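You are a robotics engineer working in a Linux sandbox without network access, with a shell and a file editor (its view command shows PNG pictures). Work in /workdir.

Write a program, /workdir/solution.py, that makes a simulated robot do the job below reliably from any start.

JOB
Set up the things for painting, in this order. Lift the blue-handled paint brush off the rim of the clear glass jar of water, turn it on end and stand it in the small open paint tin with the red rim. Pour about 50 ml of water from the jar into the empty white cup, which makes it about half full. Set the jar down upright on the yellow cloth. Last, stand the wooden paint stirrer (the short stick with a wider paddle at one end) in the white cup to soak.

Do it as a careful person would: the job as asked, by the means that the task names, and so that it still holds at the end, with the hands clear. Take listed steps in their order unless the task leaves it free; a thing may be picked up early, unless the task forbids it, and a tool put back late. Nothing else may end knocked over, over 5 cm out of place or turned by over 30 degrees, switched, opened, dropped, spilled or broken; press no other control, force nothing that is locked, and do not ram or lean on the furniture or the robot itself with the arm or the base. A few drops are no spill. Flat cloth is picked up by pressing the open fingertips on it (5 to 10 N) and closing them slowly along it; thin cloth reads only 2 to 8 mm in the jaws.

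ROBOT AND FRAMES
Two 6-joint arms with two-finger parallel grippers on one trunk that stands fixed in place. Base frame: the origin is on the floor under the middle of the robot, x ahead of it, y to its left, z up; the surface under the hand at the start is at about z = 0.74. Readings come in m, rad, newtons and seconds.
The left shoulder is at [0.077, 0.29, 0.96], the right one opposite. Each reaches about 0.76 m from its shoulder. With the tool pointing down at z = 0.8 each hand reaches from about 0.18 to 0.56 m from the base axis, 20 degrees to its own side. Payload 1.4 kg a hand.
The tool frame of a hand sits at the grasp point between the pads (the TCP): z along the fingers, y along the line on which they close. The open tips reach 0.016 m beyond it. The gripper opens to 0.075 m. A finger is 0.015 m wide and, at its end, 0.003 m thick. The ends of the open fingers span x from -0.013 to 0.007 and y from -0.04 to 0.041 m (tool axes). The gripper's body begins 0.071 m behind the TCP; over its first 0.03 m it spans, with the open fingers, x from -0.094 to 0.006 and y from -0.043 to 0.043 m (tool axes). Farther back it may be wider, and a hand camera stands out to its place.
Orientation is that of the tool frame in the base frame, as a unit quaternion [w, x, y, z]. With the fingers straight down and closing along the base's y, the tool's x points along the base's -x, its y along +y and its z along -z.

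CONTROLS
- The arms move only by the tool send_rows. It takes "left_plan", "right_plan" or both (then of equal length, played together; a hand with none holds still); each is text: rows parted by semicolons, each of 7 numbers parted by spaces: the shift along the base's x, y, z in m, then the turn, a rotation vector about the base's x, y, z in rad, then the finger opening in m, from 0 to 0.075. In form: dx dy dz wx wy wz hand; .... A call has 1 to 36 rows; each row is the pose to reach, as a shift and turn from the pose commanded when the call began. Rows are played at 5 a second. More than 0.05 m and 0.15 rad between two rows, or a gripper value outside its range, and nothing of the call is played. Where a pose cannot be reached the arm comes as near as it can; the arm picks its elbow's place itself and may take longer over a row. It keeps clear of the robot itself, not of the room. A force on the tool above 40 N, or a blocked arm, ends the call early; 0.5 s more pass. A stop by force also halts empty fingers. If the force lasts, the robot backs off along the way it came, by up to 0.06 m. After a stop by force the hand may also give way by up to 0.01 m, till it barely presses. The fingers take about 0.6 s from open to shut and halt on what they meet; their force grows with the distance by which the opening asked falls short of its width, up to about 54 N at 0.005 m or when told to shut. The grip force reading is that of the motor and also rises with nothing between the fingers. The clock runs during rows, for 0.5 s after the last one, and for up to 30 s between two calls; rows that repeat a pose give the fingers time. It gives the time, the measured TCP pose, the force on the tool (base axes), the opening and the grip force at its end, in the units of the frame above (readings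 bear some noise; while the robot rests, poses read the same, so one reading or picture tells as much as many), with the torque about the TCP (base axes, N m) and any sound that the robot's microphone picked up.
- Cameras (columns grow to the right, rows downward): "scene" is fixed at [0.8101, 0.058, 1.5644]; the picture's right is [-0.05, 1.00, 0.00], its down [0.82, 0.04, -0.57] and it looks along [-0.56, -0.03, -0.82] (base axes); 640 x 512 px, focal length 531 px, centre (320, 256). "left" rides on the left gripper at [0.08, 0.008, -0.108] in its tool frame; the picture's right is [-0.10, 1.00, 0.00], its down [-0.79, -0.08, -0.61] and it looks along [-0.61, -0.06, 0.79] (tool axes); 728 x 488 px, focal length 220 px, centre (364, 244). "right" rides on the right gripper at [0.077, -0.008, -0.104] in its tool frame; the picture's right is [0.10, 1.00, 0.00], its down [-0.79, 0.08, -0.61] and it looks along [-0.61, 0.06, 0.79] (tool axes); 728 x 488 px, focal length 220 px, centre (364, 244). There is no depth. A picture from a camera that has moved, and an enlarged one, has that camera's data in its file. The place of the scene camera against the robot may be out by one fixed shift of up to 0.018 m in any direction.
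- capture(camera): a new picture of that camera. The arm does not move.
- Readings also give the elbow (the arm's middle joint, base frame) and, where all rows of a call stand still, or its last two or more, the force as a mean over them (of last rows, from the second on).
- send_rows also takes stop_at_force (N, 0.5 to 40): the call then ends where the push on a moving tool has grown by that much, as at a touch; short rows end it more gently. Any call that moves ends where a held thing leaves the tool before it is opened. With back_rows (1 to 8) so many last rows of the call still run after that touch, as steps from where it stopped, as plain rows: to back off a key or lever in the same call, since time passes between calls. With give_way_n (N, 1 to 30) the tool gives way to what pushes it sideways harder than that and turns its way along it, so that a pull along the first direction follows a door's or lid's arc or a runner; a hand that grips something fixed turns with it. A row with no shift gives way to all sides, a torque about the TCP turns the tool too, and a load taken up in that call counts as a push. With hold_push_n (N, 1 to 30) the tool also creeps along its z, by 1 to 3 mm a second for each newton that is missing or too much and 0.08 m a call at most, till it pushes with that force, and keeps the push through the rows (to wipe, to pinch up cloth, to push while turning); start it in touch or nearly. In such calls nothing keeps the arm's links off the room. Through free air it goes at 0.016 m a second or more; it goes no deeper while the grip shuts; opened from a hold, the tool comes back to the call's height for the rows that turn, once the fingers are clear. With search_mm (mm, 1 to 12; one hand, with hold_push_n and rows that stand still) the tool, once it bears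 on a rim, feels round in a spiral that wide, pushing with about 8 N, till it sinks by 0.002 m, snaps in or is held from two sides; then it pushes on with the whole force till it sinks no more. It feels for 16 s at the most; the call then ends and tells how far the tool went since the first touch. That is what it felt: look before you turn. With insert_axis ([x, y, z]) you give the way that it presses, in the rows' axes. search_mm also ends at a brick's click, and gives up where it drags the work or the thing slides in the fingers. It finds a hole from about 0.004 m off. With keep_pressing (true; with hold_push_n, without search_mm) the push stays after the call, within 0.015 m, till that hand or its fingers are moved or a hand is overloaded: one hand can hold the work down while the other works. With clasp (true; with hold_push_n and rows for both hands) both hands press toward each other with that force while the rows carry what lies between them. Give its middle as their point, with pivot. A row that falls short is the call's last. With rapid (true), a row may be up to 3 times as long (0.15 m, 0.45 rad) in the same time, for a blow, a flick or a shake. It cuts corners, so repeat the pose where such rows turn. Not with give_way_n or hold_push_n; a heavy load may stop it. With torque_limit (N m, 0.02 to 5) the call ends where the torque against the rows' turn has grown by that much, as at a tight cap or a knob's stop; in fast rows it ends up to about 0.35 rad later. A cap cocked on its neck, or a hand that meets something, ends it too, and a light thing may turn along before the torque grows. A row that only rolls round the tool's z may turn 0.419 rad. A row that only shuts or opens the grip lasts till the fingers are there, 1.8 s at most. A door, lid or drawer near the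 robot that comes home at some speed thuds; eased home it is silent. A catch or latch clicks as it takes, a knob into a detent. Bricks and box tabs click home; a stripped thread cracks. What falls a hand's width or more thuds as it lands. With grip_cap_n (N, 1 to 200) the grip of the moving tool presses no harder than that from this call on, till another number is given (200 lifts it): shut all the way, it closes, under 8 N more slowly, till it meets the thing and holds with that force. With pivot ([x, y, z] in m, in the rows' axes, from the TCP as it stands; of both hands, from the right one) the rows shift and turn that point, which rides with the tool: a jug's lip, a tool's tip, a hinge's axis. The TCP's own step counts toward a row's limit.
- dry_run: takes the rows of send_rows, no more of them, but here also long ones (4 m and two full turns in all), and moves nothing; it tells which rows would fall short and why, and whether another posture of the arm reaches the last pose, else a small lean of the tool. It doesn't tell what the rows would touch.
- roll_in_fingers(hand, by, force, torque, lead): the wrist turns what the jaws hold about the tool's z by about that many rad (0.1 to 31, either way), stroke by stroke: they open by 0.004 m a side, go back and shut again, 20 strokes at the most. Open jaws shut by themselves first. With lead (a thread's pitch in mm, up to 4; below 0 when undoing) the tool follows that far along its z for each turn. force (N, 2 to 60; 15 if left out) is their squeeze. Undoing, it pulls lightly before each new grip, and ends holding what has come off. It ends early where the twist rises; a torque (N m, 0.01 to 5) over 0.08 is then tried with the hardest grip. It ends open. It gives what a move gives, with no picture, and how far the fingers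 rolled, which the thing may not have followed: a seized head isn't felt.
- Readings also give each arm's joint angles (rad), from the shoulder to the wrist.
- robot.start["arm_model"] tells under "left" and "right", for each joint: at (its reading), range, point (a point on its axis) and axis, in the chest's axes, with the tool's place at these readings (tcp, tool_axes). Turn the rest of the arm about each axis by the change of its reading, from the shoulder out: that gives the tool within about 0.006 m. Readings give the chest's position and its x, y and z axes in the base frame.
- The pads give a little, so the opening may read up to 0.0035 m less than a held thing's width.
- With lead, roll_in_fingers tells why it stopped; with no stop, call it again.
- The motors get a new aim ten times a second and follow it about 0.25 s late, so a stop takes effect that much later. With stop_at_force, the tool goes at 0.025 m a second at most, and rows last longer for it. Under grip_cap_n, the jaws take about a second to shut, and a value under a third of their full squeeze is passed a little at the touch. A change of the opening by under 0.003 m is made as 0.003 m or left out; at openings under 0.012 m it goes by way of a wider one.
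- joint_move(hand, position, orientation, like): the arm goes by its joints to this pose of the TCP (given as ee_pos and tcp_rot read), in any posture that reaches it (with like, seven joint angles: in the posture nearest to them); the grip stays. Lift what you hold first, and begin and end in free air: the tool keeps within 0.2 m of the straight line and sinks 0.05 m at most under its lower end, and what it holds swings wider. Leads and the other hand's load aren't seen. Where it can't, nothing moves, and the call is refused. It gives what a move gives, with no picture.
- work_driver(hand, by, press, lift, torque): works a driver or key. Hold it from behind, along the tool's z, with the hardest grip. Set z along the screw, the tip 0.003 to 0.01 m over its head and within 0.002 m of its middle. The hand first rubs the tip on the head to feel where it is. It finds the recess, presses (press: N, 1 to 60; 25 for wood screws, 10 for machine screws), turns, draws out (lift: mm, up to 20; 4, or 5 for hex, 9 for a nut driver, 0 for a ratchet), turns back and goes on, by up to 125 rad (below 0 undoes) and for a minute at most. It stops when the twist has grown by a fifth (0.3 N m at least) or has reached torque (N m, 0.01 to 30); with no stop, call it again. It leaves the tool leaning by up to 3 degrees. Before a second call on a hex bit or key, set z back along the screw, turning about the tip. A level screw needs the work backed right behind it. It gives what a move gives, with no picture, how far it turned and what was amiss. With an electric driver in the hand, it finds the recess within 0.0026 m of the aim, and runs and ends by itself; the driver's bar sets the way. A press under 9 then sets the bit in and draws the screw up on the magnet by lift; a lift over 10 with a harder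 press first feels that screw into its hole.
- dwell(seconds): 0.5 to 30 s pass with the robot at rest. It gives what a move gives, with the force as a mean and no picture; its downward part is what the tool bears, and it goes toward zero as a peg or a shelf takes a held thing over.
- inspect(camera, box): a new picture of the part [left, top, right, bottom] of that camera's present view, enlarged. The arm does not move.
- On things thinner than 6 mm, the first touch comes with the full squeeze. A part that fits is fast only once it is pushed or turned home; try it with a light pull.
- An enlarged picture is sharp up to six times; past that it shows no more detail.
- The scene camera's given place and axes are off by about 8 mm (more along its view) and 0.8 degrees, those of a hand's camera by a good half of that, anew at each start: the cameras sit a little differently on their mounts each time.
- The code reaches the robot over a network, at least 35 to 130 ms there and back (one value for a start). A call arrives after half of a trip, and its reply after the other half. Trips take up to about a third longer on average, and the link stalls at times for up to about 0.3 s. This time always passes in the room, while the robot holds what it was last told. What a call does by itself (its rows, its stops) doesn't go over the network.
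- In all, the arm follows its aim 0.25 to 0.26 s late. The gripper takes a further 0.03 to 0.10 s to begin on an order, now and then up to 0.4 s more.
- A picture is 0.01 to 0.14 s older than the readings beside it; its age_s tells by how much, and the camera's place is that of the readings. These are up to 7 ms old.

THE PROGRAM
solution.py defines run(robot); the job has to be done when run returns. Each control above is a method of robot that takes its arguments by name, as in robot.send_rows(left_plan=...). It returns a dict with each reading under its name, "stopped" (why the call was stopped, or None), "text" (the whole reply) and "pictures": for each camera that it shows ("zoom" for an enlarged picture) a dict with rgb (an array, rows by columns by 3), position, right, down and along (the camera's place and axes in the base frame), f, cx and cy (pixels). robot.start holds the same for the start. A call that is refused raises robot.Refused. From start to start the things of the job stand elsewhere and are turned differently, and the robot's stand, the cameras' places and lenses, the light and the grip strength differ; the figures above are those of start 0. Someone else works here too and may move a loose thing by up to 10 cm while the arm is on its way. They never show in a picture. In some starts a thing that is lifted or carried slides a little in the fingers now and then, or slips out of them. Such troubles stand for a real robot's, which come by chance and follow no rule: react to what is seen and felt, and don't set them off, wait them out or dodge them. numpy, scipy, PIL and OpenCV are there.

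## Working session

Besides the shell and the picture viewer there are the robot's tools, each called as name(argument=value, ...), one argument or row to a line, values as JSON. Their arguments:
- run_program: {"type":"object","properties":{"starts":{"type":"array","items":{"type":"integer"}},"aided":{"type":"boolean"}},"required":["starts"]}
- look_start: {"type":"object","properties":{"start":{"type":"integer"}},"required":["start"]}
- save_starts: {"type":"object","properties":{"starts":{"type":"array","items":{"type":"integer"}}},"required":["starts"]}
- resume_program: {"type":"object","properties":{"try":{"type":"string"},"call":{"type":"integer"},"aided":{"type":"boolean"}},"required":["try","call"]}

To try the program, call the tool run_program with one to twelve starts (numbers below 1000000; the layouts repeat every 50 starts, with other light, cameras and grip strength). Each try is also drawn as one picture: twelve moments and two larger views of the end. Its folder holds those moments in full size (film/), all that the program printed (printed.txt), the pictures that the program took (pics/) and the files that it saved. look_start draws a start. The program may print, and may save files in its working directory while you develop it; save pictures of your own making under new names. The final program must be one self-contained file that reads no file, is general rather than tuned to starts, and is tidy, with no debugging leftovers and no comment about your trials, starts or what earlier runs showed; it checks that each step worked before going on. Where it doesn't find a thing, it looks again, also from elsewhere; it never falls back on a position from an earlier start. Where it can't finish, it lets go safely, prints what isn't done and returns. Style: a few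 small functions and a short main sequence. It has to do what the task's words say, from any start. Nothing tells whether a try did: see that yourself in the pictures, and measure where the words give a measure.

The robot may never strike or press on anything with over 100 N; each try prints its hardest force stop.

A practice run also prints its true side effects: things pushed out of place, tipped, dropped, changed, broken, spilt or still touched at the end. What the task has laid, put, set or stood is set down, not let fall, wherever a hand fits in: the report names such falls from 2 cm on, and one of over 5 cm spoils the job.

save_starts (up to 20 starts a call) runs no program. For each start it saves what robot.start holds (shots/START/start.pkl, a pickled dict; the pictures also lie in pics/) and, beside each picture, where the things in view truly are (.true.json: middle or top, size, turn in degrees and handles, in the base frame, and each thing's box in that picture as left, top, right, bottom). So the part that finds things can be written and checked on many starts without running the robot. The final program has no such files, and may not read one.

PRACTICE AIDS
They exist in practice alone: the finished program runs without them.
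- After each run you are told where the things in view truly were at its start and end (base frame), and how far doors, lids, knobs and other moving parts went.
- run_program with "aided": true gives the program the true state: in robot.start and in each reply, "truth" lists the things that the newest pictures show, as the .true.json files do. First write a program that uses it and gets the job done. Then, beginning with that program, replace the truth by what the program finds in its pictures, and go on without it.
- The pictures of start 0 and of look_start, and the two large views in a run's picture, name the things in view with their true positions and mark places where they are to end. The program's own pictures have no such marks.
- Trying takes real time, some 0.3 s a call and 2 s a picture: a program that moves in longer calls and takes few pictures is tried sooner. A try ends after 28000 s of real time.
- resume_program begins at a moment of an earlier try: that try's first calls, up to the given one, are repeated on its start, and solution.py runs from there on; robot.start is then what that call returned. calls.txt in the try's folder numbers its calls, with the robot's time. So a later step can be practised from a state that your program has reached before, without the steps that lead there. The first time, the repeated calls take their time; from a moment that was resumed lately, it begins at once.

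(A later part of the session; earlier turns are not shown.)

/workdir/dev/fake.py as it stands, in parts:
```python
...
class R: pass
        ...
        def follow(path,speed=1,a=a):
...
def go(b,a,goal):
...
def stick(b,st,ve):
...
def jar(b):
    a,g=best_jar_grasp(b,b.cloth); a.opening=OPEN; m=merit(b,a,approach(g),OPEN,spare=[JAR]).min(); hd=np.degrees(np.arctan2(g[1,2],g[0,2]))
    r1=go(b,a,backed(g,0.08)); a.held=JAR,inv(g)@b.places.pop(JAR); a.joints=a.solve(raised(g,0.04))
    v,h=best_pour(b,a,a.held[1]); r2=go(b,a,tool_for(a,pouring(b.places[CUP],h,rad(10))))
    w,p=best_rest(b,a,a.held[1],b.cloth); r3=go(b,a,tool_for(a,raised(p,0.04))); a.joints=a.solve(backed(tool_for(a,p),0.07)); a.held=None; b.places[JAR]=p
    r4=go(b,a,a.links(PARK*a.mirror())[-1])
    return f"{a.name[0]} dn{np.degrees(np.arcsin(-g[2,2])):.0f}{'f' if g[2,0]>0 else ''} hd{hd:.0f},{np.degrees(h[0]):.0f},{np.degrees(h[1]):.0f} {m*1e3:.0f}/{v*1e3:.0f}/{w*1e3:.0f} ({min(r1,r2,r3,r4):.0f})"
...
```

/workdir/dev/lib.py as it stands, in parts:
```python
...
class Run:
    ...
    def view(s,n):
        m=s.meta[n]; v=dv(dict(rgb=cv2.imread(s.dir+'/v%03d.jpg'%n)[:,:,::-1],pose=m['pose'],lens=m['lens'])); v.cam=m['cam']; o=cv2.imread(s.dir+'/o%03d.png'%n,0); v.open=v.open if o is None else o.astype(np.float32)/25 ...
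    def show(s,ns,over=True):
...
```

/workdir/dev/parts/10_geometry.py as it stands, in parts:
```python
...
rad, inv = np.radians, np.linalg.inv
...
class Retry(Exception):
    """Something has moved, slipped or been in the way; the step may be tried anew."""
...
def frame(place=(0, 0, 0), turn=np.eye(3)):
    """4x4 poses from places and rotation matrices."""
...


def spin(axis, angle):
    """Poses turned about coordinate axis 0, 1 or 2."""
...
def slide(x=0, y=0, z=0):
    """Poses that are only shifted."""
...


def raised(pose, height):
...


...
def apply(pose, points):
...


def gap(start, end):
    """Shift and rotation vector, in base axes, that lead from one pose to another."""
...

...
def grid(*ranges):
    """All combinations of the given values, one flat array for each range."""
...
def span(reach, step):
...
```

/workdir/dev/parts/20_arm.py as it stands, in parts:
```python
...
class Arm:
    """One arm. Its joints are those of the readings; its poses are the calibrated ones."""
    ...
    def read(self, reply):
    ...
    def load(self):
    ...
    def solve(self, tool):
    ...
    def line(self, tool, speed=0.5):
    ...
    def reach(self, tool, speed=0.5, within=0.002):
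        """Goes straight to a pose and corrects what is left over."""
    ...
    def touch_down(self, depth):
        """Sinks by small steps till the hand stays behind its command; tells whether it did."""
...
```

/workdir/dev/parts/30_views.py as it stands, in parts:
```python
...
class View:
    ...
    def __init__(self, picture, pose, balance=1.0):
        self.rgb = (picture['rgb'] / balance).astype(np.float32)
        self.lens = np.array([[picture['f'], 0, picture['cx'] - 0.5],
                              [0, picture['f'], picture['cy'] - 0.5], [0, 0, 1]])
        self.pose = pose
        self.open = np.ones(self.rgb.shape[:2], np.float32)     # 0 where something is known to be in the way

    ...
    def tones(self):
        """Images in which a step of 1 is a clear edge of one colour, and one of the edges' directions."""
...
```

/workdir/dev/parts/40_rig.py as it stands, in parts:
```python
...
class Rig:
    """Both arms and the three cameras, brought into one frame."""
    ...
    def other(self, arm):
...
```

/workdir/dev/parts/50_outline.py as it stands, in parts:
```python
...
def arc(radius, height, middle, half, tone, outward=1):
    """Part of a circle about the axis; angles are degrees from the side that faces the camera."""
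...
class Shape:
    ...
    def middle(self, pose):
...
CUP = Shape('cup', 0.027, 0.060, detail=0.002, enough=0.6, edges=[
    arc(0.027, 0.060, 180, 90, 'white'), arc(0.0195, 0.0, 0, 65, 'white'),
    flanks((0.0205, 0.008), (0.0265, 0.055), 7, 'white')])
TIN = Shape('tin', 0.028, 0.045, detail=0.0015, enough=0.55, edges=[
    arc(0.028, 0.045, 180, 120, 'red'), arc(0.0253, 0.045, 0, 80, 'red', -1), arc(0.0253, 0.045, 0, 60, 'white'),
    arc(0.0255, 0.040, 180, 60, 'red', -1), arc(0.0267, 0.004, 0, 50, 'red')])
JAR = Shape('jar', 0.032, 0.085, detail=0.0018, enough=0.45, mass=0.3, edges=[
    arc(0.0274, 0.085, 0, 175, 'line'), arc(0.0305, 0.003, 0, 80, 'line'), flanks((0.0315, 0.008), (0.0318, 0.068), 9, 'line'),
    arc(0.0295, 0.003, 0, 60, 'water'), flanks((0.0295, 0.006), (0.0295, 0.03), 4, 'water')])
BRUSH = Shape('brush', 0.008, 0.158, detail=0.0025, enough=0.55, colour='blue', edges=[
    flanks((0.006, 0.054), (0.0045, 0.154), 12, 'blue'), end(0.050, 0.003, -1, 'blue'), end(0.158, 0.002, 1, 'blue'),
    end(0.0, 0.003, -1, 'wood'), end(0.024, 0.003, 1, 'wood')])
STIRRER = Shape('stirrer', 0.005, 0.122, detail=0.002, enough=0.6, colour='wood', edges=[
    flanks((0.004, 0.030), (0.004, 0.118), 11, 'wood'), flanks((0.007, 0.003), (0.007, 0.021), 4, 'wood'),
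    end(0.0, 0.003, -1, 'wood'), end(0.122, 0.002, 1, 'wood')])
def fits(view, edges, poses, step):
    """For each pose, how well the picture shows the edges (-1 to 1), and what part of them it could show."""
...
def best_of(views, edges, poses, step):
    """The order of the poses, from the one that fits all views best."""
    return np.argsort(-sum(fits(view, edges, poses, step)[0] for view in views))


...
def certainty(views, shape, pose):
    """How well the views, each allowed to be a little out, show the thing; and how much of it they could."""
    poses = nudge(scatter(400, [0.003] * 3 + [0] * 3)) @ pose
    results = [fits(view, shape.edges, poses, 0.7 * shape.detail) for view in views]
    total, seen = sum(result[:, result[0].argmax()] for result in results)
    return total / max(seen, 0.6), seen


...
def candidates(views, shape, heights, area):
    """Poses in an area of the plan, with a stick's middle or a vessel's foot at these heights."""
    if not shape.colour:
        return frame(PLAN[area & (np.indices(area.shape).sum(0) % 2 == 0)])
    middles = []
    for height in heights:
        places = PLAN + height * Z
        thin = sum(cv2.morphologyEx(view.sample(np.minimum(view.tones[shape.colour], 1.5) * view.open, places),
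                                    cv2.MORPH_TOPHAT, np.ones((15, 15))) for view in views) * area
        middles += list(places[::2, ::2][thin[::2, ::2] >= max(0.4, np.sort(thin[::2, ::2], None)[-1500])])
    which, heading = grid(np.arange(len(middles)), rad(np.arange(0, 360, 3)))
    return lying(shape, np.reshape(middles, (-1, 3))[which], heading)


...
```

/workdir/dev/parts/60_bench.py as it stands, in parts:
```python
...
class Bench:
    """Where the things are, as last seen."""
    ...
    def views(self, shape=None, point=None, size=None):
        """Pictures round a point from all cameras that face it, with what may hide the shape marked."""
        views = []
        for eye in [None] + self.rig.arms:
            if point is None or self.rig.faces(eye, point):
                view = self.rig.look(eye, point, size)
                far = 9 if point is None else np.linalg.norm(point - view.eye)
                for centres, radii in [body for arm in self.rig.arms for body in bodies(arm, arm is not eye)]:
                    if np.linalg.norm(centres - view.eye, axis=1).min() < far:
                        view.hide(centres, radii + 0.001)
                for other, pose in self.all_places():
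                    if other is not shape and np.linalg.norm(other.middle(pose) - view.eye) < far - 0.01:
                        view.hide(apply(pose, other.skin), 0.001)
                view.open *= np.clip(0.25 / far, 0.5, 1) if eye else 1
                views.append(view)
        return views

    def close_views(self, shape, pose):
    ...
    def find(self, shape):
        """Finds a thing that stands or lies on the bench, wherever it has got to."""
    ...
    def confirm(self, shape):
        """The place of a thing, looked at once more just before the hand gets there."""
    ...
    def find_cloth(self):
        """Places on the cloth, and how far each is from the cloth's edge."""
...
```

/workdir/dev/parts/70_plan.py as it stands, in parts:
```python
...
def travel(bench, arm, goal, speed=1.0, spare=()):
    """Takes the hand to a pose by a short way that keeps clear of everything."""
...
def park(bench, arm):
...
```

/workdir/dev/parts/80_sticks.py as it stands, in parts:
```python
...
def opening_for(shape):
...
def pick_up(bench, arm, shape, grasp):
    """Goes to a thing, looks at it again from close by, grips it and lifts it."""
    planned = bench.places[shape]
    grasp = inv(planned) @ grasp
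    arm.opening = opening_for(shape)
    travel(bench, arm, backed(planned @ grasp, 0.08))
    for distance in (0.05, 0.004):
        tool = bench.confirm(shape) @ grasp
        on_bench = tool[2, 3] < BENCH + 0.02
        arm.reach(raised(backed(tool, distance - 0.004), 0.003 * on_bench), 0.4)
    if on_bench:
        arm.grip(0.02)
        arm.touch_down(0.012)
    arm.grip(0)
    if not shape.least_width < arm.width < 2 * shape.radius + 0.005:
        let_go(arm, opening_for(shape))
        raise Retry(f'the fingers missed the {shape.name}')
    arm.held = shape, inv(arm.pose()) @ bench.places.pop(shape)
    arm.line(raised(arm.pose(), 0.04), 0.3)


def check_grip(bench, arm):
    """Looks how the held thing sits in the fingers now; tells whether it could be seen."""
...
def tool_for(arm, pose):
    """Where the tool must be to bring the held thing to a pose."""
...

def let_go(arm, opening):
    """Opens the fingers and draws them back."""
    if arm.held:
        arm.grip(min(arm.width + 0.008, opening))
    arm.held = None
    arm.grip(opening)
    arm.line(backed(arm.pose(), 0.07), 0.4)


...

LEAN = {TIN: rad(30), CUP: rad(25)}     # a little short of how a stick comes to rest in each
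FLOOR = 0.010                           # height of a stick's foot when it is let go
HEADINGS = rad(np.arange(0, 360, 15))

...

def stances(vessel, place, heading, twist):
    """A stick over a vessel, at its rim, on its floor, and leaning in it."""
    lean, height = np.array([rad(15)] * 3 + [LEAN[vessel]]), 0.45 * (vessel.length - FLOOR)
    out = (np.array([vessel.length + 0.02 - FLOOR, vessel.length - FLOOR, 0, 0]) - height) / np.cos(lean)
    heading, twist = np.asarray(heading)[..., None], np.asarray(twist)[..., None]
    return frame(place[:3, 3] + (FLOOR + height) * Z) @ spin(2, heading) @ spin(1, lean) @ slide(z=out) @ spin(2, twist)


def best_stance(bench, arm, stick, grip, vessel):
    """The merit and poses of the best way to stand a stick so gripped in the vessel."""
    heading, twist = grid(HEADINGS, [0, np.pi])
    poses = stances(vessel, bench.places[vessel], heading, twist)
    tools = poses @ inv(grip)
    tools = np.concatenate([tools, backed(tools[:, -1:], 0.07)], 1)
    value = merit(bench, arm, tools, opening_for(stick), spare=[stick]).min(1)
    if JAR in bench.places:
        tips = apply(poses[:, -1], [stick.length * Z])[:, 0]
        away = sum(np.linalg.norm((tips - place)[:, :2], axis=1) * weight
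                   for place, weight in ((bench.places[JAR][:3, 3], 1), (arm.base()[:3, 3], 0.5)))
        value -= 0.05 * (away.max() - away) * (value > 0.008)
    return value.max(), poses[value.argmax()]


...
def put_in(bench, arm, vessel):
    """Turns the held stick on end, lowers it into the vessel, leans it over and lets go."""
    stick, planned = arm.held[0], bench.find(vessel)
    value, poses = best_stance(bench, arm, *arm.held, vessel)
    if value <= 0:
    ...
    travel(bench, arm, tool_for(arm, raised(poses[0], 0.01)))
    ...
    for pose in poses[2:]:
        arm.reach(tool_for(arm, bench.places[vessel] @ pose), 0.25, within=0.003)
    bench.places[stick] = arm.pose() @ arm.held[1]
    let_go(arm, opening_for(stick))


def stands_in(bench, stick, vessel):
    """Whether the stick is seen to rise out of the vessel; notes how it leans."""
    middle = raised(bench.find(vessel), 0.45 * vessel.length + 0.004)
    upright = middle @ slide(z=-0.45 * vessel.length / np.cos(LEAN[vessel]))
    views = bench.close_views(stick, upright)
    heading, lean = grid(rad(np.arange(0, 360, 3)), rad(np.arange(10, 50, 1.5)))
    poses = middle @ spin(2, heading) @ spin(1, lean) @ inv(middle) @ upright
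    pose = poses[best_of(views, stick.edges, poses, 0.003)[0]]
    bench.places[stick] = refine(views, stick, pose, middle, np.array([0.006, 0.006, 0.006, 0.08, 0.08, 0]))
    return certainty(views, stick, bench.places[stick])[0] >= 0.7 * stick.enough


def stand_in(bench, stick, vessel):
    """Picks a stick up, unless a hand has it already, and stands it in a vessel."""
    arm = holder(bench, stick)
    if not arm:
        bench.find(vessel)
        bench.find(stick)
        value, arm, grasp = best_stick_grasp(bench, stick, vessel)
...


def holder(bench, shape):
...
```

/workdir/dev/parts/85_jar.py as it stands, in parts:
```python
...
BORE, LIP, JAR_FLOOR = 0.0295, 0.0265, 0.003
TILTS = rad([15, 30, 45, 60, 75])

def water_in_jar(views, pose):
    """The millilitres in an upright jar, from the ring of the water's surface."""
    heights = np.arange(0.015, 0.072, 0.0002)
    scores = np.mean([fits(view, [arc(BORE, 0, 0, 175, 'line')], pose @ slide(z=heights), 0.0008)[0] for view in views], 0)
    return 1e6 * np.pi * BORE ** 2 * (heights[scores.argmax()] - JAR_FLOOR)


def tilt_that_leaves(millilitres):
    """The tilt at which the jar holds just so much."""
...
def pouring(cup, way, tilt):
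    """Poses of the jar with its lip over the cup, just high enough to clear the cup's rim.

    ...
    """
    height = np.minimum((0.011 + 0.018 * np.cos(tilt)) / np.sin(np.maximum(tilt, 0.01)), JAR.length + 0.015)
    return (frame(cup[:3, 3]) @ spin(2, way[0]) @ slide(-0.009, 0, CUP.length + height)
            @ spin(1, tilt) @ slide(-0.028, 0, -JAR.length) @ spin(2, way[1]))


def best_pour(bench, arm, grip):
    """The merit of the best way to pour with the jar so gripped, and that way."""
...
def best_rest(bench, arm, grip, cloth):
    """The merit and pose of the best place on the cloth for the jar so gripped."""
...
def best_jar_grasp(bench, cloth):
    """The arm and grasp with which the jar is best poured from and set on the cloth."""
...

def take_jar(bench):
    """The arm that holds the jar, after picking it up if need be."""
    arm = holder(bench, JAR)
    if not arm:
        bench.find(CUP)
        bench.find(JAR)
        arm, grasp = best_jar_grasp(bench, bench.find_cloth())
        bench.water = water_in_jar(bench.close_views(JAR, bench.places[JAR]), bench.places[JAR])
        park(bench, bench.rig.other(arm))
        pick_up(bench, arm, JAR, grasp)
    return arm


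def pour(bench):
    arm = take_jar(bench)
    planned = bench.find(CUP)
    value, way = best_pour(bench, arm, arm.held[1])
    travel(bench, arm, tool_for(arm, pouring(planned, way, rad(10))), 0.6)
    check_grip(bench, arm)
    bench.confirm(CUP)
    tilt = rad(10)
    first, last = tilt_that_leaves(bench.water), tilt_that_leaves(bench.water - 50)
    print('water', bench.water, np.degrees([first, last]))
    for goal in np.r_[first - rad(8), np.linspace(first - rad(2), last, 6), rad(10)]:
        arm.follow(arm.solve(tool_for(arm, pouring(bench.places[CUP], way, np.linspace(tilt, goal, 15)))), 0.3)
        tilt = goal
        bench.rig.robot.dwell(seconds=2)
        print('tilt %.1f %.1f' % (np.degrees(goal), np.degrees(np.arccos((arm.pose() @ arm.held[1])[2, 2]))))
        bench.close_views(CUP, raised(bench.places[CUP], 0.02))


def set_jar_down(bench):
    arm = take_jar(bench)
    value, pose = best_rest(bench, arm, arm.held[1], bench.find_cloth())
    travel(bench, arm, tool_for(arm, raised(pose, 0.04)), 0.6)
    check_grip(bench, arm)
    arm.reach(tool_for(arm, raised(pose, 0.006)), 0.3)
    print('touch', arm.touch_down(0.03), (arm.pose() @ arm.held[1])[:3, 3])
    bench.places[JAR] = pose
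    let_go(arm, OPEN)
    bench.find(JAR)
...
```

View /workdir/dev/m0.png

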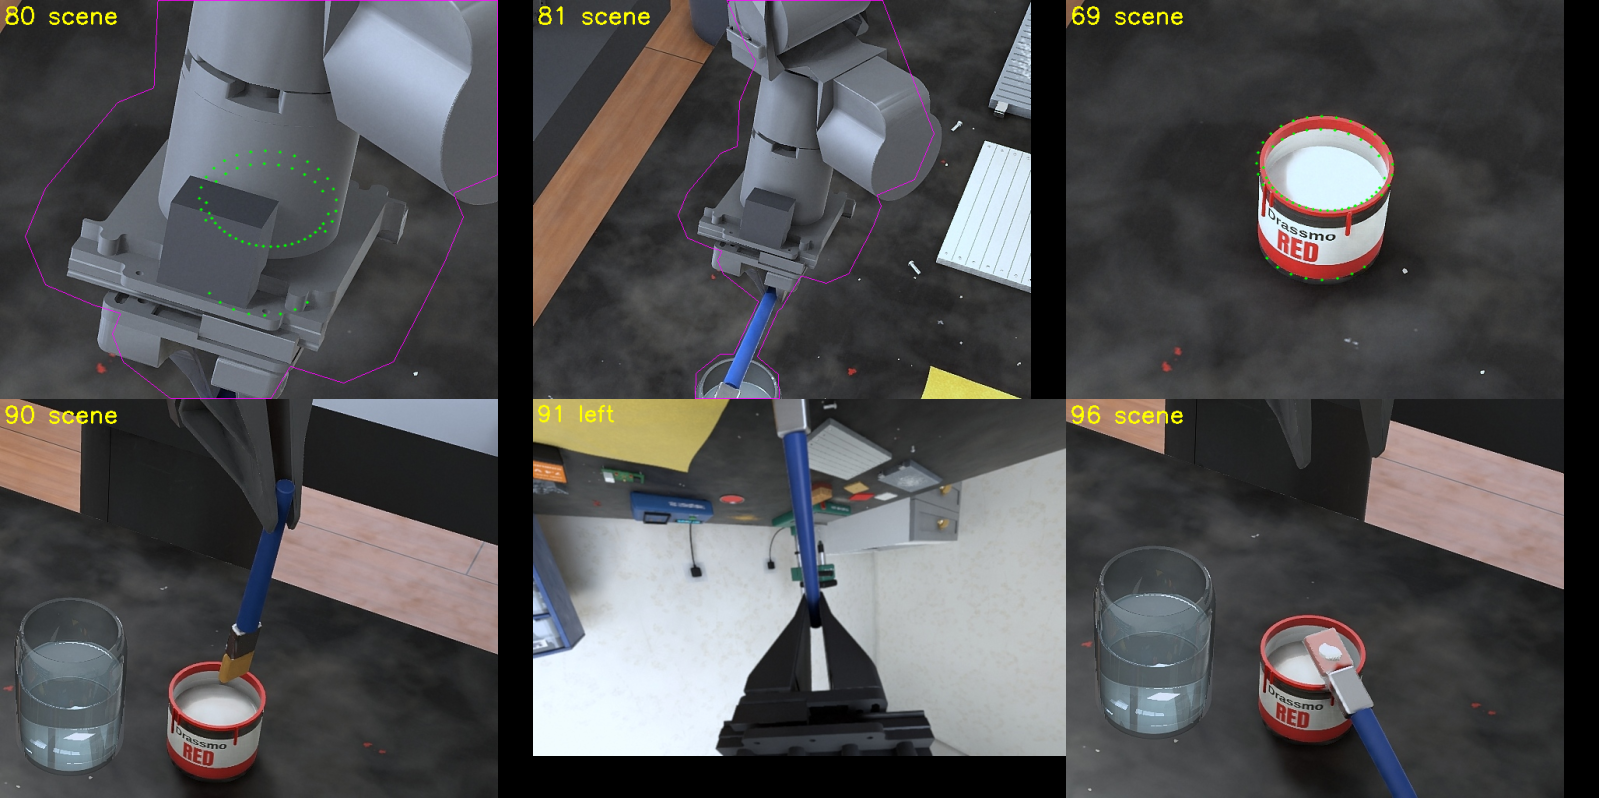

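```bash
cd /workdir/dev; python - <<'E'
import re
def sub(f,a,b,n=1):
    s=open(f).read(); assert s.count(a)>=1,(f,a); open(f,'w').write(s.replace(a,b) if n==0 else s.replace(a,b,n))
# weights apart from visibility
sub('parts/30_views.py',"        self.pose = pose\n","        self.pose, self.weight = pose, 1.0\n")
sub('parts/50_outline.py',"sum(fits(view, edges, poses, step)[0] for view in views)","sum(view.weight * fits(view, edges, poses, step)[0] for view in views)")
sub('parts/50_outline.py',"""    total, seen = sum(result[:, result[0].argmax()] for result in results)
    return total / max(seen, 0.6), seen""","""    totals, seen = np.transpose([result[:, result[0].argmax()] for result in results])
    weights = [view.weight for view in views]
    return totals @ weights / (seen @ weights + 1e-6) * min(seen.sum() / 0.6, 1), seen.sum()""")
sub('parts/60_bench.py',"view.open *= np.clip(0.25 / far, 0.5, 1) if eye else 1","view.weight = np.clip(0.25 / far, 0.5, 1) ** 2 if eye else 1")
sub('parts/50_outline.py',"np.minimum(view.tones[shape.colour], 1.5) * view.open","np.minimum(view.tones[shape.colour], 1.5) * view.open * view.weight ** 0.5")
# stances
s=open('parts/80_sticks.py').read()
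a=s.index("LEAN = {"); b=s.index("HEADINGS =")
s=s[:a]+"""# The brush is top-heavy and could tip out of the low tin, so it is stood nearly upright against the
# wall; the stirrer is leant across the cup. Each: the lean, and how far off centre it passes the rim.
STANCE = {TIN: (rad(7), 0.0175), CUP: (rad(29), 0.021)}
"""+s[b:]
a=s.index("def stances("); b=s.index("def best_stance(")
s=s[:a]+'''def stances(vessel, place, heading, twist):
    """A stick over a vessel, at its rim, down in it, and leaning on the rim just clear of the floor."""
    last, off = STANCE[vessel]
    lean = np.array([min(last, rad(15))] * 3 + [last])
    foot = np.array([vessel.length + 0.02, vessel.length, 0.013, 0.009])
    across = (foot - 0.5 * vessel.length) * np.tan(lean)
    across[-1] = off - (vessel.length - foot[-1]) * np.tan(last)
    heading, twist = np.asarray(heading)[..., None], np.asarray(twist)[..., None]
    return frame(place[:3, 3]) @ spin(2, heading) @ slide(across, 0, foot) @ spin(1, lean) @ spin(2, twist)


'''+s[b:]
s=s.replace("stick, planned = arm.held[0], bench.find(vessel)","stick, planned = arm.held[0], bench.places[vessel]")
s=s.replace("""0.25, within=0.003)
    bench.places[stick] = arm.pose() @ arm.held[1]
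    let_go(arm, opening_for(stick))""","""0.25, within=0.003)
    set_down(bench, arm, 0.02)""")
s=s.replace('''def let_go(arm, opening):''','''def set_down(bench, arm, depth):
    """Lowers the held thing till it is borne, takes the strain off the arm and lets go."""
    shape = arm.held[0]
    if not arm.touch_down(depth):
        raise Retry(f'there is nothing under the {shape.name}')
    arm.line(arm.pose(), 0.2)
    bench.places[shape] = arm.pose() @ arm.held[1]
    let_go(arm, opening_for(shape))


def let_go(arm, opening):''')
a=s.index("def stands_in("); b=s.index("def stand_in(")
s=s[:a]+'''def stands_in(bench, stick, vessel):
    """Whether the stick is seen to rise out of the vessel; notes how it leans."""
    place, released = bench.find(vessel), bench.places[stick]
    views = bench.close_views(stick, released)
    heading, lean, off = grid(rad(np.arange(0, 360, 4)), rad(np.arange(0, 48, 2)), span(0.018, 0.006))
    poses = frame(place[:3, 3]) @ spin(2, heading) @ slide(off, 0, 0.004) @ spin(1, lean)
    poses = poses[abs(off + vessel.length * np.tan(lean)) < vessel.radius]
    pose = poses[best_of(views, stick.edges, poses, 0.003)[0]]
    bench.places[stick] = refine(views, stick, pose, frame(stick.middle(pose)), np.array([0.006, 0.006, 0.004, 0.08, 0.08, 0]))
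    return certainty(views, stick, bench.places[stick])[0] >= 0.7 * stick.enough


'''+s[b:]
s=s.replace("""    arm = holder(bench, stick)
    if not arm:
        bench.find(vessel)
        bench.find(stick)""","""    arm = holder(bench, stick)
    bench.find(vessel)
    if not arm:
        bench.find(stick)""")
s=s.replace("""    arm.touch_down(0.012)
    bench.places[stick] = rest
    let_go(arm, opening_for(stick))""","""    set_down(bench, arm, 0.02)""")
open('parts/80_sticks.py','w').write(s)

s=open('parts/85_jar.py').read()
s=s.replace("""    scores = np.mean([fits(view, [arc(BORE, 0, 0, 175, 'line')], pose @ slide(z=heights), 0.0008)[0] for view in views], 0)
    return 1e6 * np.pi * BORE ** 2 * (heights[scores.argmax()] - JAR_FLOOR)""","""    rings = frame(apply(pose, np.outer(heights, Z)))
    level = heights[best_of(views, [arc(BORE, 0, 0, 175, 'line')], rings, 0.0008)[0]]
    return 1e6 * np.pi * BORE ** 2 * (level - JAR_FLOOR)""")
s=s.replace("(0.011 + 0.018 * np.cos(tilt))","(0.011 + 0.030 * np.cos(tilt))").replace("slide(-0.009, 0, CUP.length + height)","slide(0.003, 0, CUP.length + height)")
s=s.replace("TILTS = rad([15, 30, 45, 60, 75])","TILTS = rad([0, 20, 40, 60, 80])")
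a=s.index("def take_jar("); 
s=s[:a]+'''def take_jar(bench):
    """The arm that holds the jar, after picking it up if need be."""
    arm = holder(bench, JAR)
    if not arm:
        bench.find(JAR)
        arm, grasp = best_jar_grasp(bench, bench.find_cloth())
        park(bench, bench.rig.other(arm))
        pick_up(bench, arm, JAR, grasp)
    return arm


def water_in_hand(bench, arm):
    """The millilitres in the held jar."""
    bench.rig.robot.dwell(seconds=2)
    check_grip(bench, arm)
    pose = arm.pose() @ arm.held[1]
    views = bench.close_views(JAR, pose)
    print('each', [(v.cam, v.n, round(water_in_jar([v], pose), 1)) for v in views])
    return water_in_jar(views, pose)


def tip(bench, arm, way, start, end, speed):
    arm.follow(arm.solve(tool_for(arm, pouring(bench.places[CUP], way, np.linspace(start, end, 25)))), speed)


def pour(bench):
    bench.find(CUP)
    arm = take_jar(bench)
    value, way = best_pour(bench, arm, arm.held[1])
    travel(bench, arm, tool_for(arm, pouring(bench.places[CUP], way, 0)), 0.6)
    full = water = water_in_hand(bench, arm)
    lag = rad(5.5)
    for _ in range(4):
        if full - water > 46:
            return
        brim, goal = tilt_that_leaves(water), tilt_that_leaves(max(full - 50, water - 36)) + lag
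        bench.confirm(CUP)
        tip(bench, arm, way, 0, brim - rad(3), 0.5)
        bench.confirm(CUP)
        tip(bench, arm, way, brim - rad(3), goal, 0.2)
        bench.close_views(CUP, raised(bench.places[CUP], 0.02))
        bench.rig.robot.dwell(seconds=3)
        tilt = np.arccos((arm.pose() @ arm.held[1])[2, 2])
        tip(bench, arm, way, goal, brim - rad(3), 0.5)
        bench.rig.robot.dwell(seconds=2)
        tip(bench, arm, way, brim - rad(3), 0, 0.5)
        water = water_in_hand(bench, arm)
        lag = goal - tilt_that_leaves(water)
        print('poured %.1f of %.1f goal %.1f tilt %.1f lag %.1f' % (full - water, full, *np.degrees([goal, tilt, lag])))


def set_jar_down(bench):
    arm = take_jar(bench)
    value, pose = best_rest(bench, arm, arm.held[1], bench.find_cloth())
    travel(bench, arm, tool_for(arm, raised(pose, 0.04)), 0.6)
    check_grip(bench, arm)
    arm.reach(tool_for(arm, raised(pose, 0.006)), 0.3)
    set_down(bench, arm, 0.03)
    bench.find(JAR)
    park(bench, arm)


'''
open('parts/85_jar.py','w').write(s)
E
cat > dbg.py <<'E'


# ===== debug wrapper
import pickle,time,traceback,os,builtins,copy
np.set_printoptions(precision=1,suppress=True,linewidth=200)
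LOG=open('log.txt','w'); ST={'truth':{},'n':0,'views':[],'clock':0,'t0':time.time(),'calls':0}
def log(*a): builtins.print(' '.join(' '.join(['%.0f'%ST['clock']]+[str(x) for x in a]).replace('array','').replace('[ ','[').replace('np.float64','').split()),file=LOG,flush=True)
def print(*a):
    log('PRINT',*a)
    if not str(a[0]).startswith(('done','each')): builtins.print(*a)
NAMES={'cup':'mixing cup','tin':'paint pot','jar':'water jar','brush':'paint brush','stirrer':'paint stirrer'}
SH={s.name:s for s in (CUP,TIN,JAR,BRUSH,STIRRER)}
class Spy:
    def __init__(s,r): s.r=r; s.start=r.start; s.Refused=r.Refused
    def __getattr__(s,k):
        def f(**kw):
            ST['calls']+=1; r=getattr(s.r,k)(**kw); ST['clock']=r.get('clock',ST['clock'])
            for t in r.get('truth') or []: ST['truth'][t['name']]=t
            if r.get('stopped'): log('STOPPED',r['stopped'])
            if 'sound' in r or 'thud' in r['text']: log('SOUND',r.get('sound'))
            return r
        return f
_look=Rig.look
def look(self,arm=None,at=None,size=0.1):
    v=_look(self,arm,at,size); v.n=ST['n']; ST['n']+=1; v.cam=arm.name if arm else 'scene'
    if hasattr(self,'cal'):
        cv2.imwrite('v%03d.jpg'%v.n,np.clip(v.rgb[:,:,::-1],0,255).astype(np.uint8),[1,97]); v.meta=dict(n=v.n,lens=v.lens,pose=v.pose,cam=v.cam,clock=ST['clock']); ST['views'].append(v.meta)
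    return v
Rig.look=look
_cert=certainty; _refine=refine; FITS=[]
def refine(views,shape,pose,about,spread):
    p=_refine(views,shape,pose,about,spread); FITS.append(dict(views=[v.n for v in views],shape=shape.name,prior=pose,about=about,spread=spread,pose=p,each=[0],tools=[a.pose() for a in ST['rig'].arms])); return p
def certainty(views,shape,p):
    r=_cert(views,shape,p); t=ST['truth'].get(NAMES[shape.name]); f=[f for f in FITS if f['pose'] is p]
    if not f: return r
    f=f[-1]; sh,tu=gap(f['prior'],p); each=[_cert([v],shape,p) for v in views]; f.update(truth=t,each=[r[0]],seen=r[1])
    log('fit',shape.name,'v%d'%views[0].n,'%.2f/%.1f'%r,'('+' '.join('%s%.0f/%.0f'%(v.cam[0],100*e[0]*max(.6/max(e[1],.01),1),10*e[1]) for v,e in zip(views,each))+')','d',sh*1e3,'%.0f'%np.degrees(np.linalg.norm(tu)),'tilt %.0f'%np.degrees(np.arccos(np.clip(p[2,2],-1,1))),'err',(shape.middle(p)-t['centre'])*1e3 if t else '',t and t['tilt'],t and t['foot_top_z'][0])
    return r
_views=Bench.views
def views(self,*a):
    V=_views(self,*a)
    for v in V: cv2.imwrite('o%03d.png'%v.n,(v.open*255).astype(np.uint8)); v.meta['weight']=v.weight
    return V
Bench.views=views
def checkpoint(name,b):
    r=b.rig; arms=[{k:v for k,v in a.__dict__.items() if k!='robot'} for a in r.arms]
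    for a in arms: a['held']=a['held'] and (a['held'][0].name,a['held'][1])
    pickle.dump(dict(arms=arms,rig={k:v for k,v in r.__dict__.items() if k in('pictures','casts','scene_errors','cal')},bench={k:v for k,v in b.__dict__.items() if k not in('rig','places')},places={s.name:p for s,p in b.places.items()},calls=ST['calls']),open('ck%d.pkl'%ST['calls'],'wb')); log('CHECKPOINT',name,ST['calls'])
def restore(robot,path):
    d=pickle.load(open(path,'rb')); r=Rig.__new__(Rig); r.__dict__.update(d['rig']); r.robot=robot; r.arms=[]; r.sightings=[]
    for a in d['arms']:
        x=Arm.__new__(Arm); x.__dict__.update(a); x.robot=robot; x.held=x.held and (SH[x.held[0]],x.held[1]); r.arms.append(x)
    b=Bench(r); b.__dict__.update(d['bench']); b.places={SH[k]:p for k,p in d['places'].items()}; ST['rig']=r; ST['calls']=d['calls']; return b
def wrap(name,owner=None,res=lambda r,*a:''):
    f=getattr(owner,name) if owner else globals()[name]
    def g(*a,**k):
        t=time.time(); r=f(*a,**k); log(name,'#%d'%ST.get('calls',0),res(r,*a),'(%.0fs)'%(time.time()-t)); return r
    setattr(owner,name,g) if owner else globals().__setitem__(name,g)
wrap('reach',Arm,lambda r,a,t,*_:(a.name,gap(a.pose(),t)[0]*1e3,'w%.1f'%(a.width*1e3),a.force))
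wrap('grip',Arm,lambda r,a,*_:'w%.1f'%(a.width*1e3))
wrap('touch_down',Arm,lambda r,a,*_:(r,(a.pose()@a.held[1] if a.held else a.pose())[:3,3]*1e3,a.force))
wrap('travel',None,lambda r,b,a,*_:(a.name,np.degrees(a.joints)))
wrap('best_stick_grasp',None,lambda r,*_:r[1] and (round(r[0],3),r[1].name,np.degrees(r[1].solve(r[2]))))
wrap('best_jar_grasp',None,lambda r,*_:(r[0].name,np.degrees(r[0].solve(r[1])),'down %.0f'%np.degrees(np.arcsin(-r[1][2,2]))))
wrap('pick_up',None,lambda r,b,a,s,*_:checkpoint('holding '+s.name,b))
wrap('persist',None,lambda r,s,b:checkpoint('step',b))
wrap('survey',None,lambda r,*_:checkpoint('survey',r))
_cal=calibrate
def calibrate(rig):
    ST['rig']=rig; _cal(rig); rig.cal=True; log('calibrated #%d'%ST['calls'],'%.0fs'%(time.time()-ST['t0']),[len(s['pixels'][0]) for s in rig.sightings])
_run=run
def run(robot):
    try: experiment(Spy(robot)) if 'experiment' in globals() else _run(Spy(robot))
    except Exception: print(traceback.format_exc()[-330:])
    pickle.dump(dict(views=ST['views'],fits=FITS),open('dbg.pkl','wb')); log('end %.0fs'%(time.time()-ST['t0']))
E
sed -i "s/v.cam=m\['cam'\];/v.cam=m['cam']; v.weight=m.get('weight',1);/" lib.py
sed -i 's/h,rad(10))/h,0)/' fake.py
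./mk.sh dbg.py; (python fake.py 'range(0,40,2)' > a.txt & python fake.py 'range(1,40,2)' > b.txt; wait); sort -n a.txt b.txt | cut -c1-175
```

```text
0 l r0 sl20 23/22 (27) | r dn37 hd30,330,0 25/26/23 (13) | r r-0 sl0 21/23 (27) | SHIFT(6)r 17 (30) r r-0 sl0 21/23 (27) 6s
1 l r0 sl20 23/25 (27) | r dn37 hd90,120,0 19/17/20 (13) | r r-0 sl0 21/23 (27) | r r-0 sl0 21/23 (27) 5s
2 l r0 sl20 23/22 (27) | r dn55 hd90,315,0 25/22/19 (13) | r r-20 sl20 14/8 (15) | r r-0 sl0 21/24 (27) 4s
3 l r0 sl20 23/25 (27) | r dn37 hd-15,120,0 21/17/22 (13) | SHIFT(4)r 18 (39) l r-0 sl0 21/19 (27) | r r10 sl14 19/19 (27) 7s
4 l r0 sl20 23/23 (27) | !! Trouble('the left arm finds no clear way') 2s
5 l r0 sl20 23/25 (27) | r dn45 hd75,315,0 22/25/23 (13) | r r-0 sl0 21/17 (27) | r r-0 sl0 21/24 (27) 5s
6 l r0 sl20 23/25 (27) | r dn37 hd-15,315,0 21/20/22 (13) | r r-0 sl0 21/23 (27) | r r10 sl10 17/6 (27) 5s
7 l r0 sl20 23/21 (27) | r dn37 hd45,315,0 25/26/25 (13) | r r-0 sl0 21/24 (27) | r r-0 sl0 21/24 (27) 5s
8 l r0 sl10 24/25 (27) | l dn31 hd-15,45,0 13/17/13 (13) | r r0 sl10 21/20 (27) | r r-0 sl0 21/17 (27) 4s
9 l r0 sl20 23/25 (27) | !! Trouble('the left arm finds no clear way') 3s
10 l r0 sl20 23/24 (27) | r dn37 hd45,315,0 25/27/25 (13) | r r-0 sl0 21/24 (27) | r r0 sl10 21/22 (27) 5s
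11 l r0 sl20 23/25 (27) | r dn37 hd45,315,0 25/24/23 (13) | r r0 sl10 21/21 (27) | r r-0 sl0 21/23 (27) 4s
12 l r0 sl20 23/25 (27) | r dn37 hd-15,330,0 21/17/22 (13) | r r-0 sl0 21/23 (27) | r r-0 sl0 21/23 (27) 5s
13 l r0 sl20 23/24 (27) | l dn45 hd-90,45,-30 25/10/25 (13) | r r-0 sl0 21/23 (27) | r r0 sl10 21/21 (27) 3s
14 l r0 sl20 23/25 (25) | r dn37 hd0,300,0 25/24/21 (13) | r r-0 sl0 21/18 (27) | r r0 sl10 21/22 (27) 4s
15 l r0 sl10 24/25 (27) | l dn37 hd15,45,-30 25/9/25 (13) | r r-0 sl0 21/17 (27) | r r0 sl10 21/20 (27) 4s
16 l r0 sl10 24/23 (27) | r dn37 hd75,120,0 19/13/10 (13) | r r0 sl20 21/23 (27) | l r0 sl10 21/20 (27) 4s
17 l r0 sl20 23/25 (27) | r dn37 hd15,300,0 25/25/21 (13) | r r-0 sl0 21/18 (27) | r r-0 sl0 21/18 (27) 4s
18 l r0 sl20 23/25 (27) | r dn37 hd45,315,0 25/25/23 (13) | r r-0 sl0 21/23 (27) | r r-0 sl0 21/23 (27) 5s
19 l r0 sl20 23/25 (28) | l dn45 hd-15,45,0 25/20/25 (13) | r r-0 sl0 21/23 (27) | r r0 sl10 21/20 (27) 4s
20 l r0 sl20 23/24 (27) | r dn55 hd105,315,0 25/25/23 (13) | r r0 sl10 21/24 (9) | SHIFT(-9)r 21 (9) r r-0 sl0 21/23 (25) 7s
21 l r0 sl20 23/25 (27) | r dn37 hd60,330,0 25/26/25 (13) | r r-0 sl0 21/23 (27) | r r0 sl10 21/21 (27) 5s
22 l r0 sl20 23/25 (27) | r dn37 hd45,75,0 25/27/23 (13) | r r-20 sl20 15/16 (27) | r r10 sl14 19/21 (27) 5s
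23 l r0 sl10 24/25 (27) | l dn37 hd-60,45,0 25/18/25 (13) | r r-0 sl0 21/23 (27) | r r0 sl10 21/20 (27) 5s
24 l r0 sl20 23/20 (23) | r dn37 hd45,90,0 25/27/25 (13) | SHIFT(4)r 17 (24) r r-0 sl0 21/23 (27) | r r10 sl10 19/16 (24) 6s
25 l r0 sl20 23/25 (27) | l dn45 hd30,45,-30 25/10/25 (13) | r r0 sl10 21/21 (27) | r r-0 sl0 21/23 (27) 5s
26 l r0 sl20 23/24 (27) | r dn37 hd60,105,0 21/22/21 (13) | r r0 sl10 21/20 (27) | r r-0 sl0 21/24 (27) 4s
27 l r0 sl20 23/22 (27) | !! Trouble('the left arm finds no clear way') 2s
28 l r0 sl20 23/25 (27) | r dn37 hd45,315,0 25/25/23 (13) | r r-10 sl10 19/17 (27) | r r0 sl10 21/21 (27) 5s
29 l r0 sl20 23/24 (27) | r dn31 hd30,300,0 13/11/8 (13) | r r10 sl10 19/16 (25) | r r10 sl10 19/18 (27) 3s
30 l r0 sl20 23/25 (27) | r dn37 hd0,105,0 25/20/8 (13) | r r-0 sl0 18/18 (27) | r r0 sl0 18/10 (27) 4s
31 l r0 sl10 24/25 (27) | l dn45 hd-60,240,0 25/26/25 (13) | r r0 sl0 12/6 (7) | r r-0 sl0 21/24 (27) 5s
32 l r0 sl20 23/22 (27) | r dn37 hd45,315,0 25/25/23 (13) | r r-0 sl0 21/18 (27) | r r-10 sl10 19/17 (27) 5s
33 l r0 sl20 23/25 (27) | l dn55 hd0,45,0 25/17/25 (13) | r r-0 sl0 21/23 (27) | r r0 sl10 21/20 (27) 5s
34 l r0 sl10 24/25 (27) | l dn45 hd0,240,30 25/9/25 (13) | r r0 sl10 21/21 (27) | l r0 sl20 21/11 (27) 5s
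35 l r0 sl20 23/21 (27) | l dn45 hd0,30,-30 25/10/25 (13) | r r0 sl10 21/21 (27) | r r-0 sl0 21/23 (27) 5s
36 l r0 sl20 23/25 (26) | r dn37 hd45,90,0 25/27/25 (13) | SHIFT(0)r 17 (17) r r-0 sl0 21/23 (27) | r r0 sl10 18/16 (17) 6s
37 l r0 sl20 23/20 (27) | r dn31 hd45,105,-30 13/8/8 (13) | r r-10 sl14 17/12 (27) | r r10 sl10 19/18 (27) 4s
38 l r0 sl20 23/22 (27) | r dn37 hd30,315,0 25/23/22 (13) | r r0 sl10 21/20 (27) | l r0 sl10 21/17 (27) 5s
39 l r0 sl20 23/25 (27) | r dn37 hd90,120,0 18/19/20 (13) | r r0 sl10 21/20 (27) | r r-0 sl0 21/17 (27) 5s
```

run_program(
  starts=[0,16,8],
  aided=true,
)

```text
start 0: the program ran to its end; ended at 309 s after 306 calls; force stops 0; side effects: none; picture: runs/011_start0/film.png
truly, at the start (base frame, m): paint brush middle [0.406, 0.071, 0.83], turned -90.0 degrees; paint pot middle [0.415, 0.186, 0.763], turned 24.0 degrees; water jar middle [0.405, 0.07, 0.782], turned -90.0 degrees; mixing cup middle [0.372, -0.047, 0.77], turned 180.0 degrees; yellow duster middle [0.623, 0.106, 0.74], its own corners [[0.523, 0.21, 0.741], [0.517, 0.012, 0.741], [0.716, 0.006, 0.742], [0.722, 0.203, 0.741]], 100% lying open; paint stirrer middle [0.242, -0.168, 0.744], turned -148.0 degrees; model skip middle [0.53, -0.045, 0.763], turned 0.0 degrees; spare wheel middle [0.52, -0.295, 0.751], turned -90.0 degrees; model timber middle [0.585, -0.188, 0.747], turned -85.0 degrees; model timber middle [0.61, -0.125, 0.747], turned -104.0 degrees; model timber middle [0.6, -0.21, 0.747], turned -86.0 degrees
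truly, at the end (base frame, m): paint brush middle [0.454, 0.247, 0.772], turned -130.0 degrees; paint pot middle [0.417, 0.187, 0.763], turned 24.0 degrees; water jar middle [0.405, 0.07, 0.782], turned -90.0 degrees; mixing cup middle [0.372, -0.047, 0.77], turned 180.0 degrees; yellow duster middle [0.623, 0.106, 0.74], its own corners [[0.523, 0.21, 0.741], [0.517, 0.012, 0.741], [0.716, 0.006, 0.742], [0.722, 0.203, 0.741]], 100% lying open; paint stirrer middle [0.242, -0.168, 0.744], turned -148.0 degrees; stray screw middle [0.48, 0.305, 0.742], turned -35.0 degrees; spare floor panel middle [0.545, 0.4, 0.744], turned -90.0 degrees; sanding block middle [0.68, 0.465, 0.753], turned -2.0 degrees; near cab door middle [0.225, -0.595, 0.899], turned to 0.0 degrees (shut 0.0, open 80.0); model skip middle [0.53, -0.045, 0.763], turned 0.0 degrees; plywood bracket blank middle [0.625, 0.555, 0.742], turned -103.0 degrees; far cab door middle [0.399, -0.595, 0.899], turned to 0.0 degrees (shut 0.0, open 80.0); tail light board middle [0.775, 0.12, 0.747], turned -90.0 degrees; cup of nuts middle [0.655, -0.035, 0.77], turned -90.0 degrees; paint pot lid middle [0.82, 0.315, 0.742], turned -90.0 degrees
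truly, parts that move: far cab door turns from 0 (shut) to 80 (open) degrees: 0 at the start, 0 to 0 on the way, 0 at the end; near cab door turns from 0 (shut) to 80 (open) degrees: 0 at the start, 0 to 0 on the way, 0 at the end
the brush has not stayed in the tin; trying again
the brush is not where it was; trying again
the brush is not where it was; trying again
the brush is not where it was; trying again
the brush is not where it was; trying again
the brush is not where it was; trying again
~~^^^^^^^^^^^^^
  File "solution.py", line 1348, in g
    t=time.time(); r=f(*a,**k); log(name,'#%d'%ST.get('calls',0),res(r,*a),'(%.0fs)'%(time.time()-t)); return r
                     ~^^^^^^^^
  File "solution.py", line 1271, in persist
    raise Trouble('it went wrong too often')
<run_path>.Trouble: it went wrong too often

start 16: the program ran to its end; ended at 257 s after 207 calls; force stops 0; side effects: mixing cup tipped; mixing cup was pushed out of place; water jar is still touched; picture: runs/011_start16/film.png
truly, at the start (base frame, m): paint brush middle [0.406, 0.121, 0.83], turned -90.0 degrees; paint pot middle [0.371, 0.197, 0.763], turned 94.0 degrees; water jar middle [0.405, 0.12, 0.782], turned -90.0 degrees; mixing cup middle [0.424, 0.011, 0.77], turned 96.0 degrees; yellow duster middle [0.623, 0.156, 0.74], its own corners [[0.523, 0.26, 0.741], [0.517, 0.062, 0.741], [0.716, 0.056, 0.742], [0.722, 0.253, 0.741]], 100% lying open; paint stirrer middle [0.344, -0.084, 0.744], turned 68.0 degrees; stray screw middle [0.48, 0.355, 0.742], turned -35.0 degrees; model skip middle [0.53, 0.005, 0.763], turned 0.0 degrees; spare floor panel middle [0.545, 0.45, 0.744], turned -90.0 degrees; spare wheel middle [0.52, -0.245, 0.751],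 turned -90.0 degrees; model timber middle [0.585, -0.138, 0.747], turned -85.0 degrees; model timber middle [0.61, -0.075, 0.747], turned -104.0 degrees; stray screw middle [0.464, 0.543, 0.742], turned -111.0 degrees; model timber middle [0.6, -0.16, 0.747], turned -86.0 degrees
truly, at the end (base frame, m): paint brush middle [0.386, 0.178, 0.823], turned 132.0 degrees; paint pot middle [0.372, 0.195, 0.763], turned 96.0 degrees; water jar middle [0.395, -0.016, 0.835], turned -85.0 degrees; mixing cup middle [0.415, 0.002, 0.775], turned 108.0 degrees; yellow duster middle [0.623, 0.156, 0.74], its own corners [[0.523, 0.26, 0.741], [0.517, 0.062, 0.741], [0.716, 0.056, 0.742], [0.722, 0.253, 0.741]], 100% lying open; paint stirrer middle [0.344, -0.084, 0.744], turned 68.0 degrees; stray screw middle [0.482, -0.057, 0.742], turned -106.0 degrees; model skip middle [0.53, 0.005, 0.763], turned 0.0 degrees; stray screw middle [0.491, -0.181, 0.742], turned 20.0 degrees; model timber middle [0.61, -0.075, 0.747], turned -104.0 degrees; model timber middle [0.585, -0.138, 0.747], turned -85.0 degrees; model timber middle [0.6, -0.16, 0.747], turned -86.0 degrees; cup of nuts middle [0.655, 0.015, 0.77], turned -90.0 degrees; spare wheel middle [0.52, -0.245, 0.751], turned -90.0 degrees; near cab door middle [0.225, -0.545, 0.899], turned to 0.0 degrees (shut 0.0, open 80.0); far cab door middle [0.399, -0.545, 0.899], turned to 0.0 degrees (shut 0.0, open 80.0)
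truly, parts that move: near cab door turns from 0 (shut) to 80 (open) degrees: 0 at the start, 0 to 0 on the way, 0 at the end; far cab door turns from 0 (shut) to 80 (open) degrees: 0 at the start, 0 to 0 on the way, 0 at the end; truck front wheels turns from 0 (shut) to 360 (open) degrees: -0 at the start, -0 to -0 on the way, -0 at the end
the cup is not where it was; trying again
e "solution.py", line 1348, in g
    t=time.time(); r=f(*a,**k); log(name,'#%d'%ST.get('calls',0),res(r,*a),'(%.0fs)'%(time.time()-t)); return r
                     ~^^^^^^^^
  File "solution.py", line 896, in travel
    raise Trouble(f'the {arm.name} arm finds no clear way')
<run_path>.Trouble: the left arm finds no clear way

start 8: the program ran to its end; ended at 386 s after 298 calls; force stops 0; side effects: none; picture: runs/011_start8/film.png
truly, at the start (base frame, m): paint brush middle [0.456, 0.121, 0.83], turned -90.0 degrees; paint pot middle [0.393, 0.256, 0.763], turned -140.0 degrees; water jar middle [0.455, 0.12, 0.782], turned -90.0 degrees; mixing cup middle [0.459, 0.035, 0.77], turned 131.0 degrees; yellow duster middle [0.673, 0.156, 0.74], its own corners [[0.573, 0.26, 0.741], [0.567, 0.062, 0.741], [0.766, 0.056, 0.742], [0.772, 0.253, 0.741]], 100% lying open; paint stirrer middle [0.373, -0.167, 0.744], turned -19.0 degrees; model skip middle [0.58, 0.005, 0.763], turned 0.0 degrees; spare wheel middle [0.57, -0.245, 0.751], turned -90.0 degrees
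truly, at the end (base frame, m): paint brush middle [0.404, 0.277, 0.823], turned -117.0 degrees; paint pot middle [0.393, 0.256, 0.763], turned -140.0 degrees; water jar middle [0.667, 0.148, 0.783], turned 2.0 degrees; mixing cup middle [0.462, 0.032, 0.77], turned 135.0 degrees; yellow duster middle [0.673, 0.156, 0.74], its own corners [[0.573, 0.26, 0.741], [0.567, 0.062, 0.741], [0.766, 0.056, 0.742], [0.772, 0.253, 0.741]], 100% lying open; paint stirrer middle [0.478, 0.025, 0.798], turned 149.0 degrees; near cab door middle [0.275, -0.545, 0.899], turned to 0.0 degrees (shut 0.0, open 80.0); far cab door middle [0.449, -0.545, 0.899], turned to 0.0 degrees (shut 0.0, open 80.0); model truck middle [0.362, -0.757, 0.885], turned -90.0 degrees; truck front wheels middle [0.362, -0.565, 0.783], turned to -0.0 degrees (shut 0.0, open 360.0)
truly, parts that move: near cab door turns from 0 (shut) to 80 (open) degrees: 0 at the start, 0 to 0 on the way, 0 at the end; far cab door turns from 0 (shut) to 80 (open) degrees: 0 at the start, 0 to 0 on the way, 0 at the end; truck front wheels turns from 0 (shut) to 360 (open) degrees: -0 at the start, -0 to -0 on the way, -0 at the end; charger start button slides from 0 (shut) to 2 (open) mm: -0 at the start, -0 to -0 on the way, -0 at the end
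poured 55.2 of 129.6 goal 66.8 tilt 66.2 lag 0.7
the stirrer is not where it was; trying again
```

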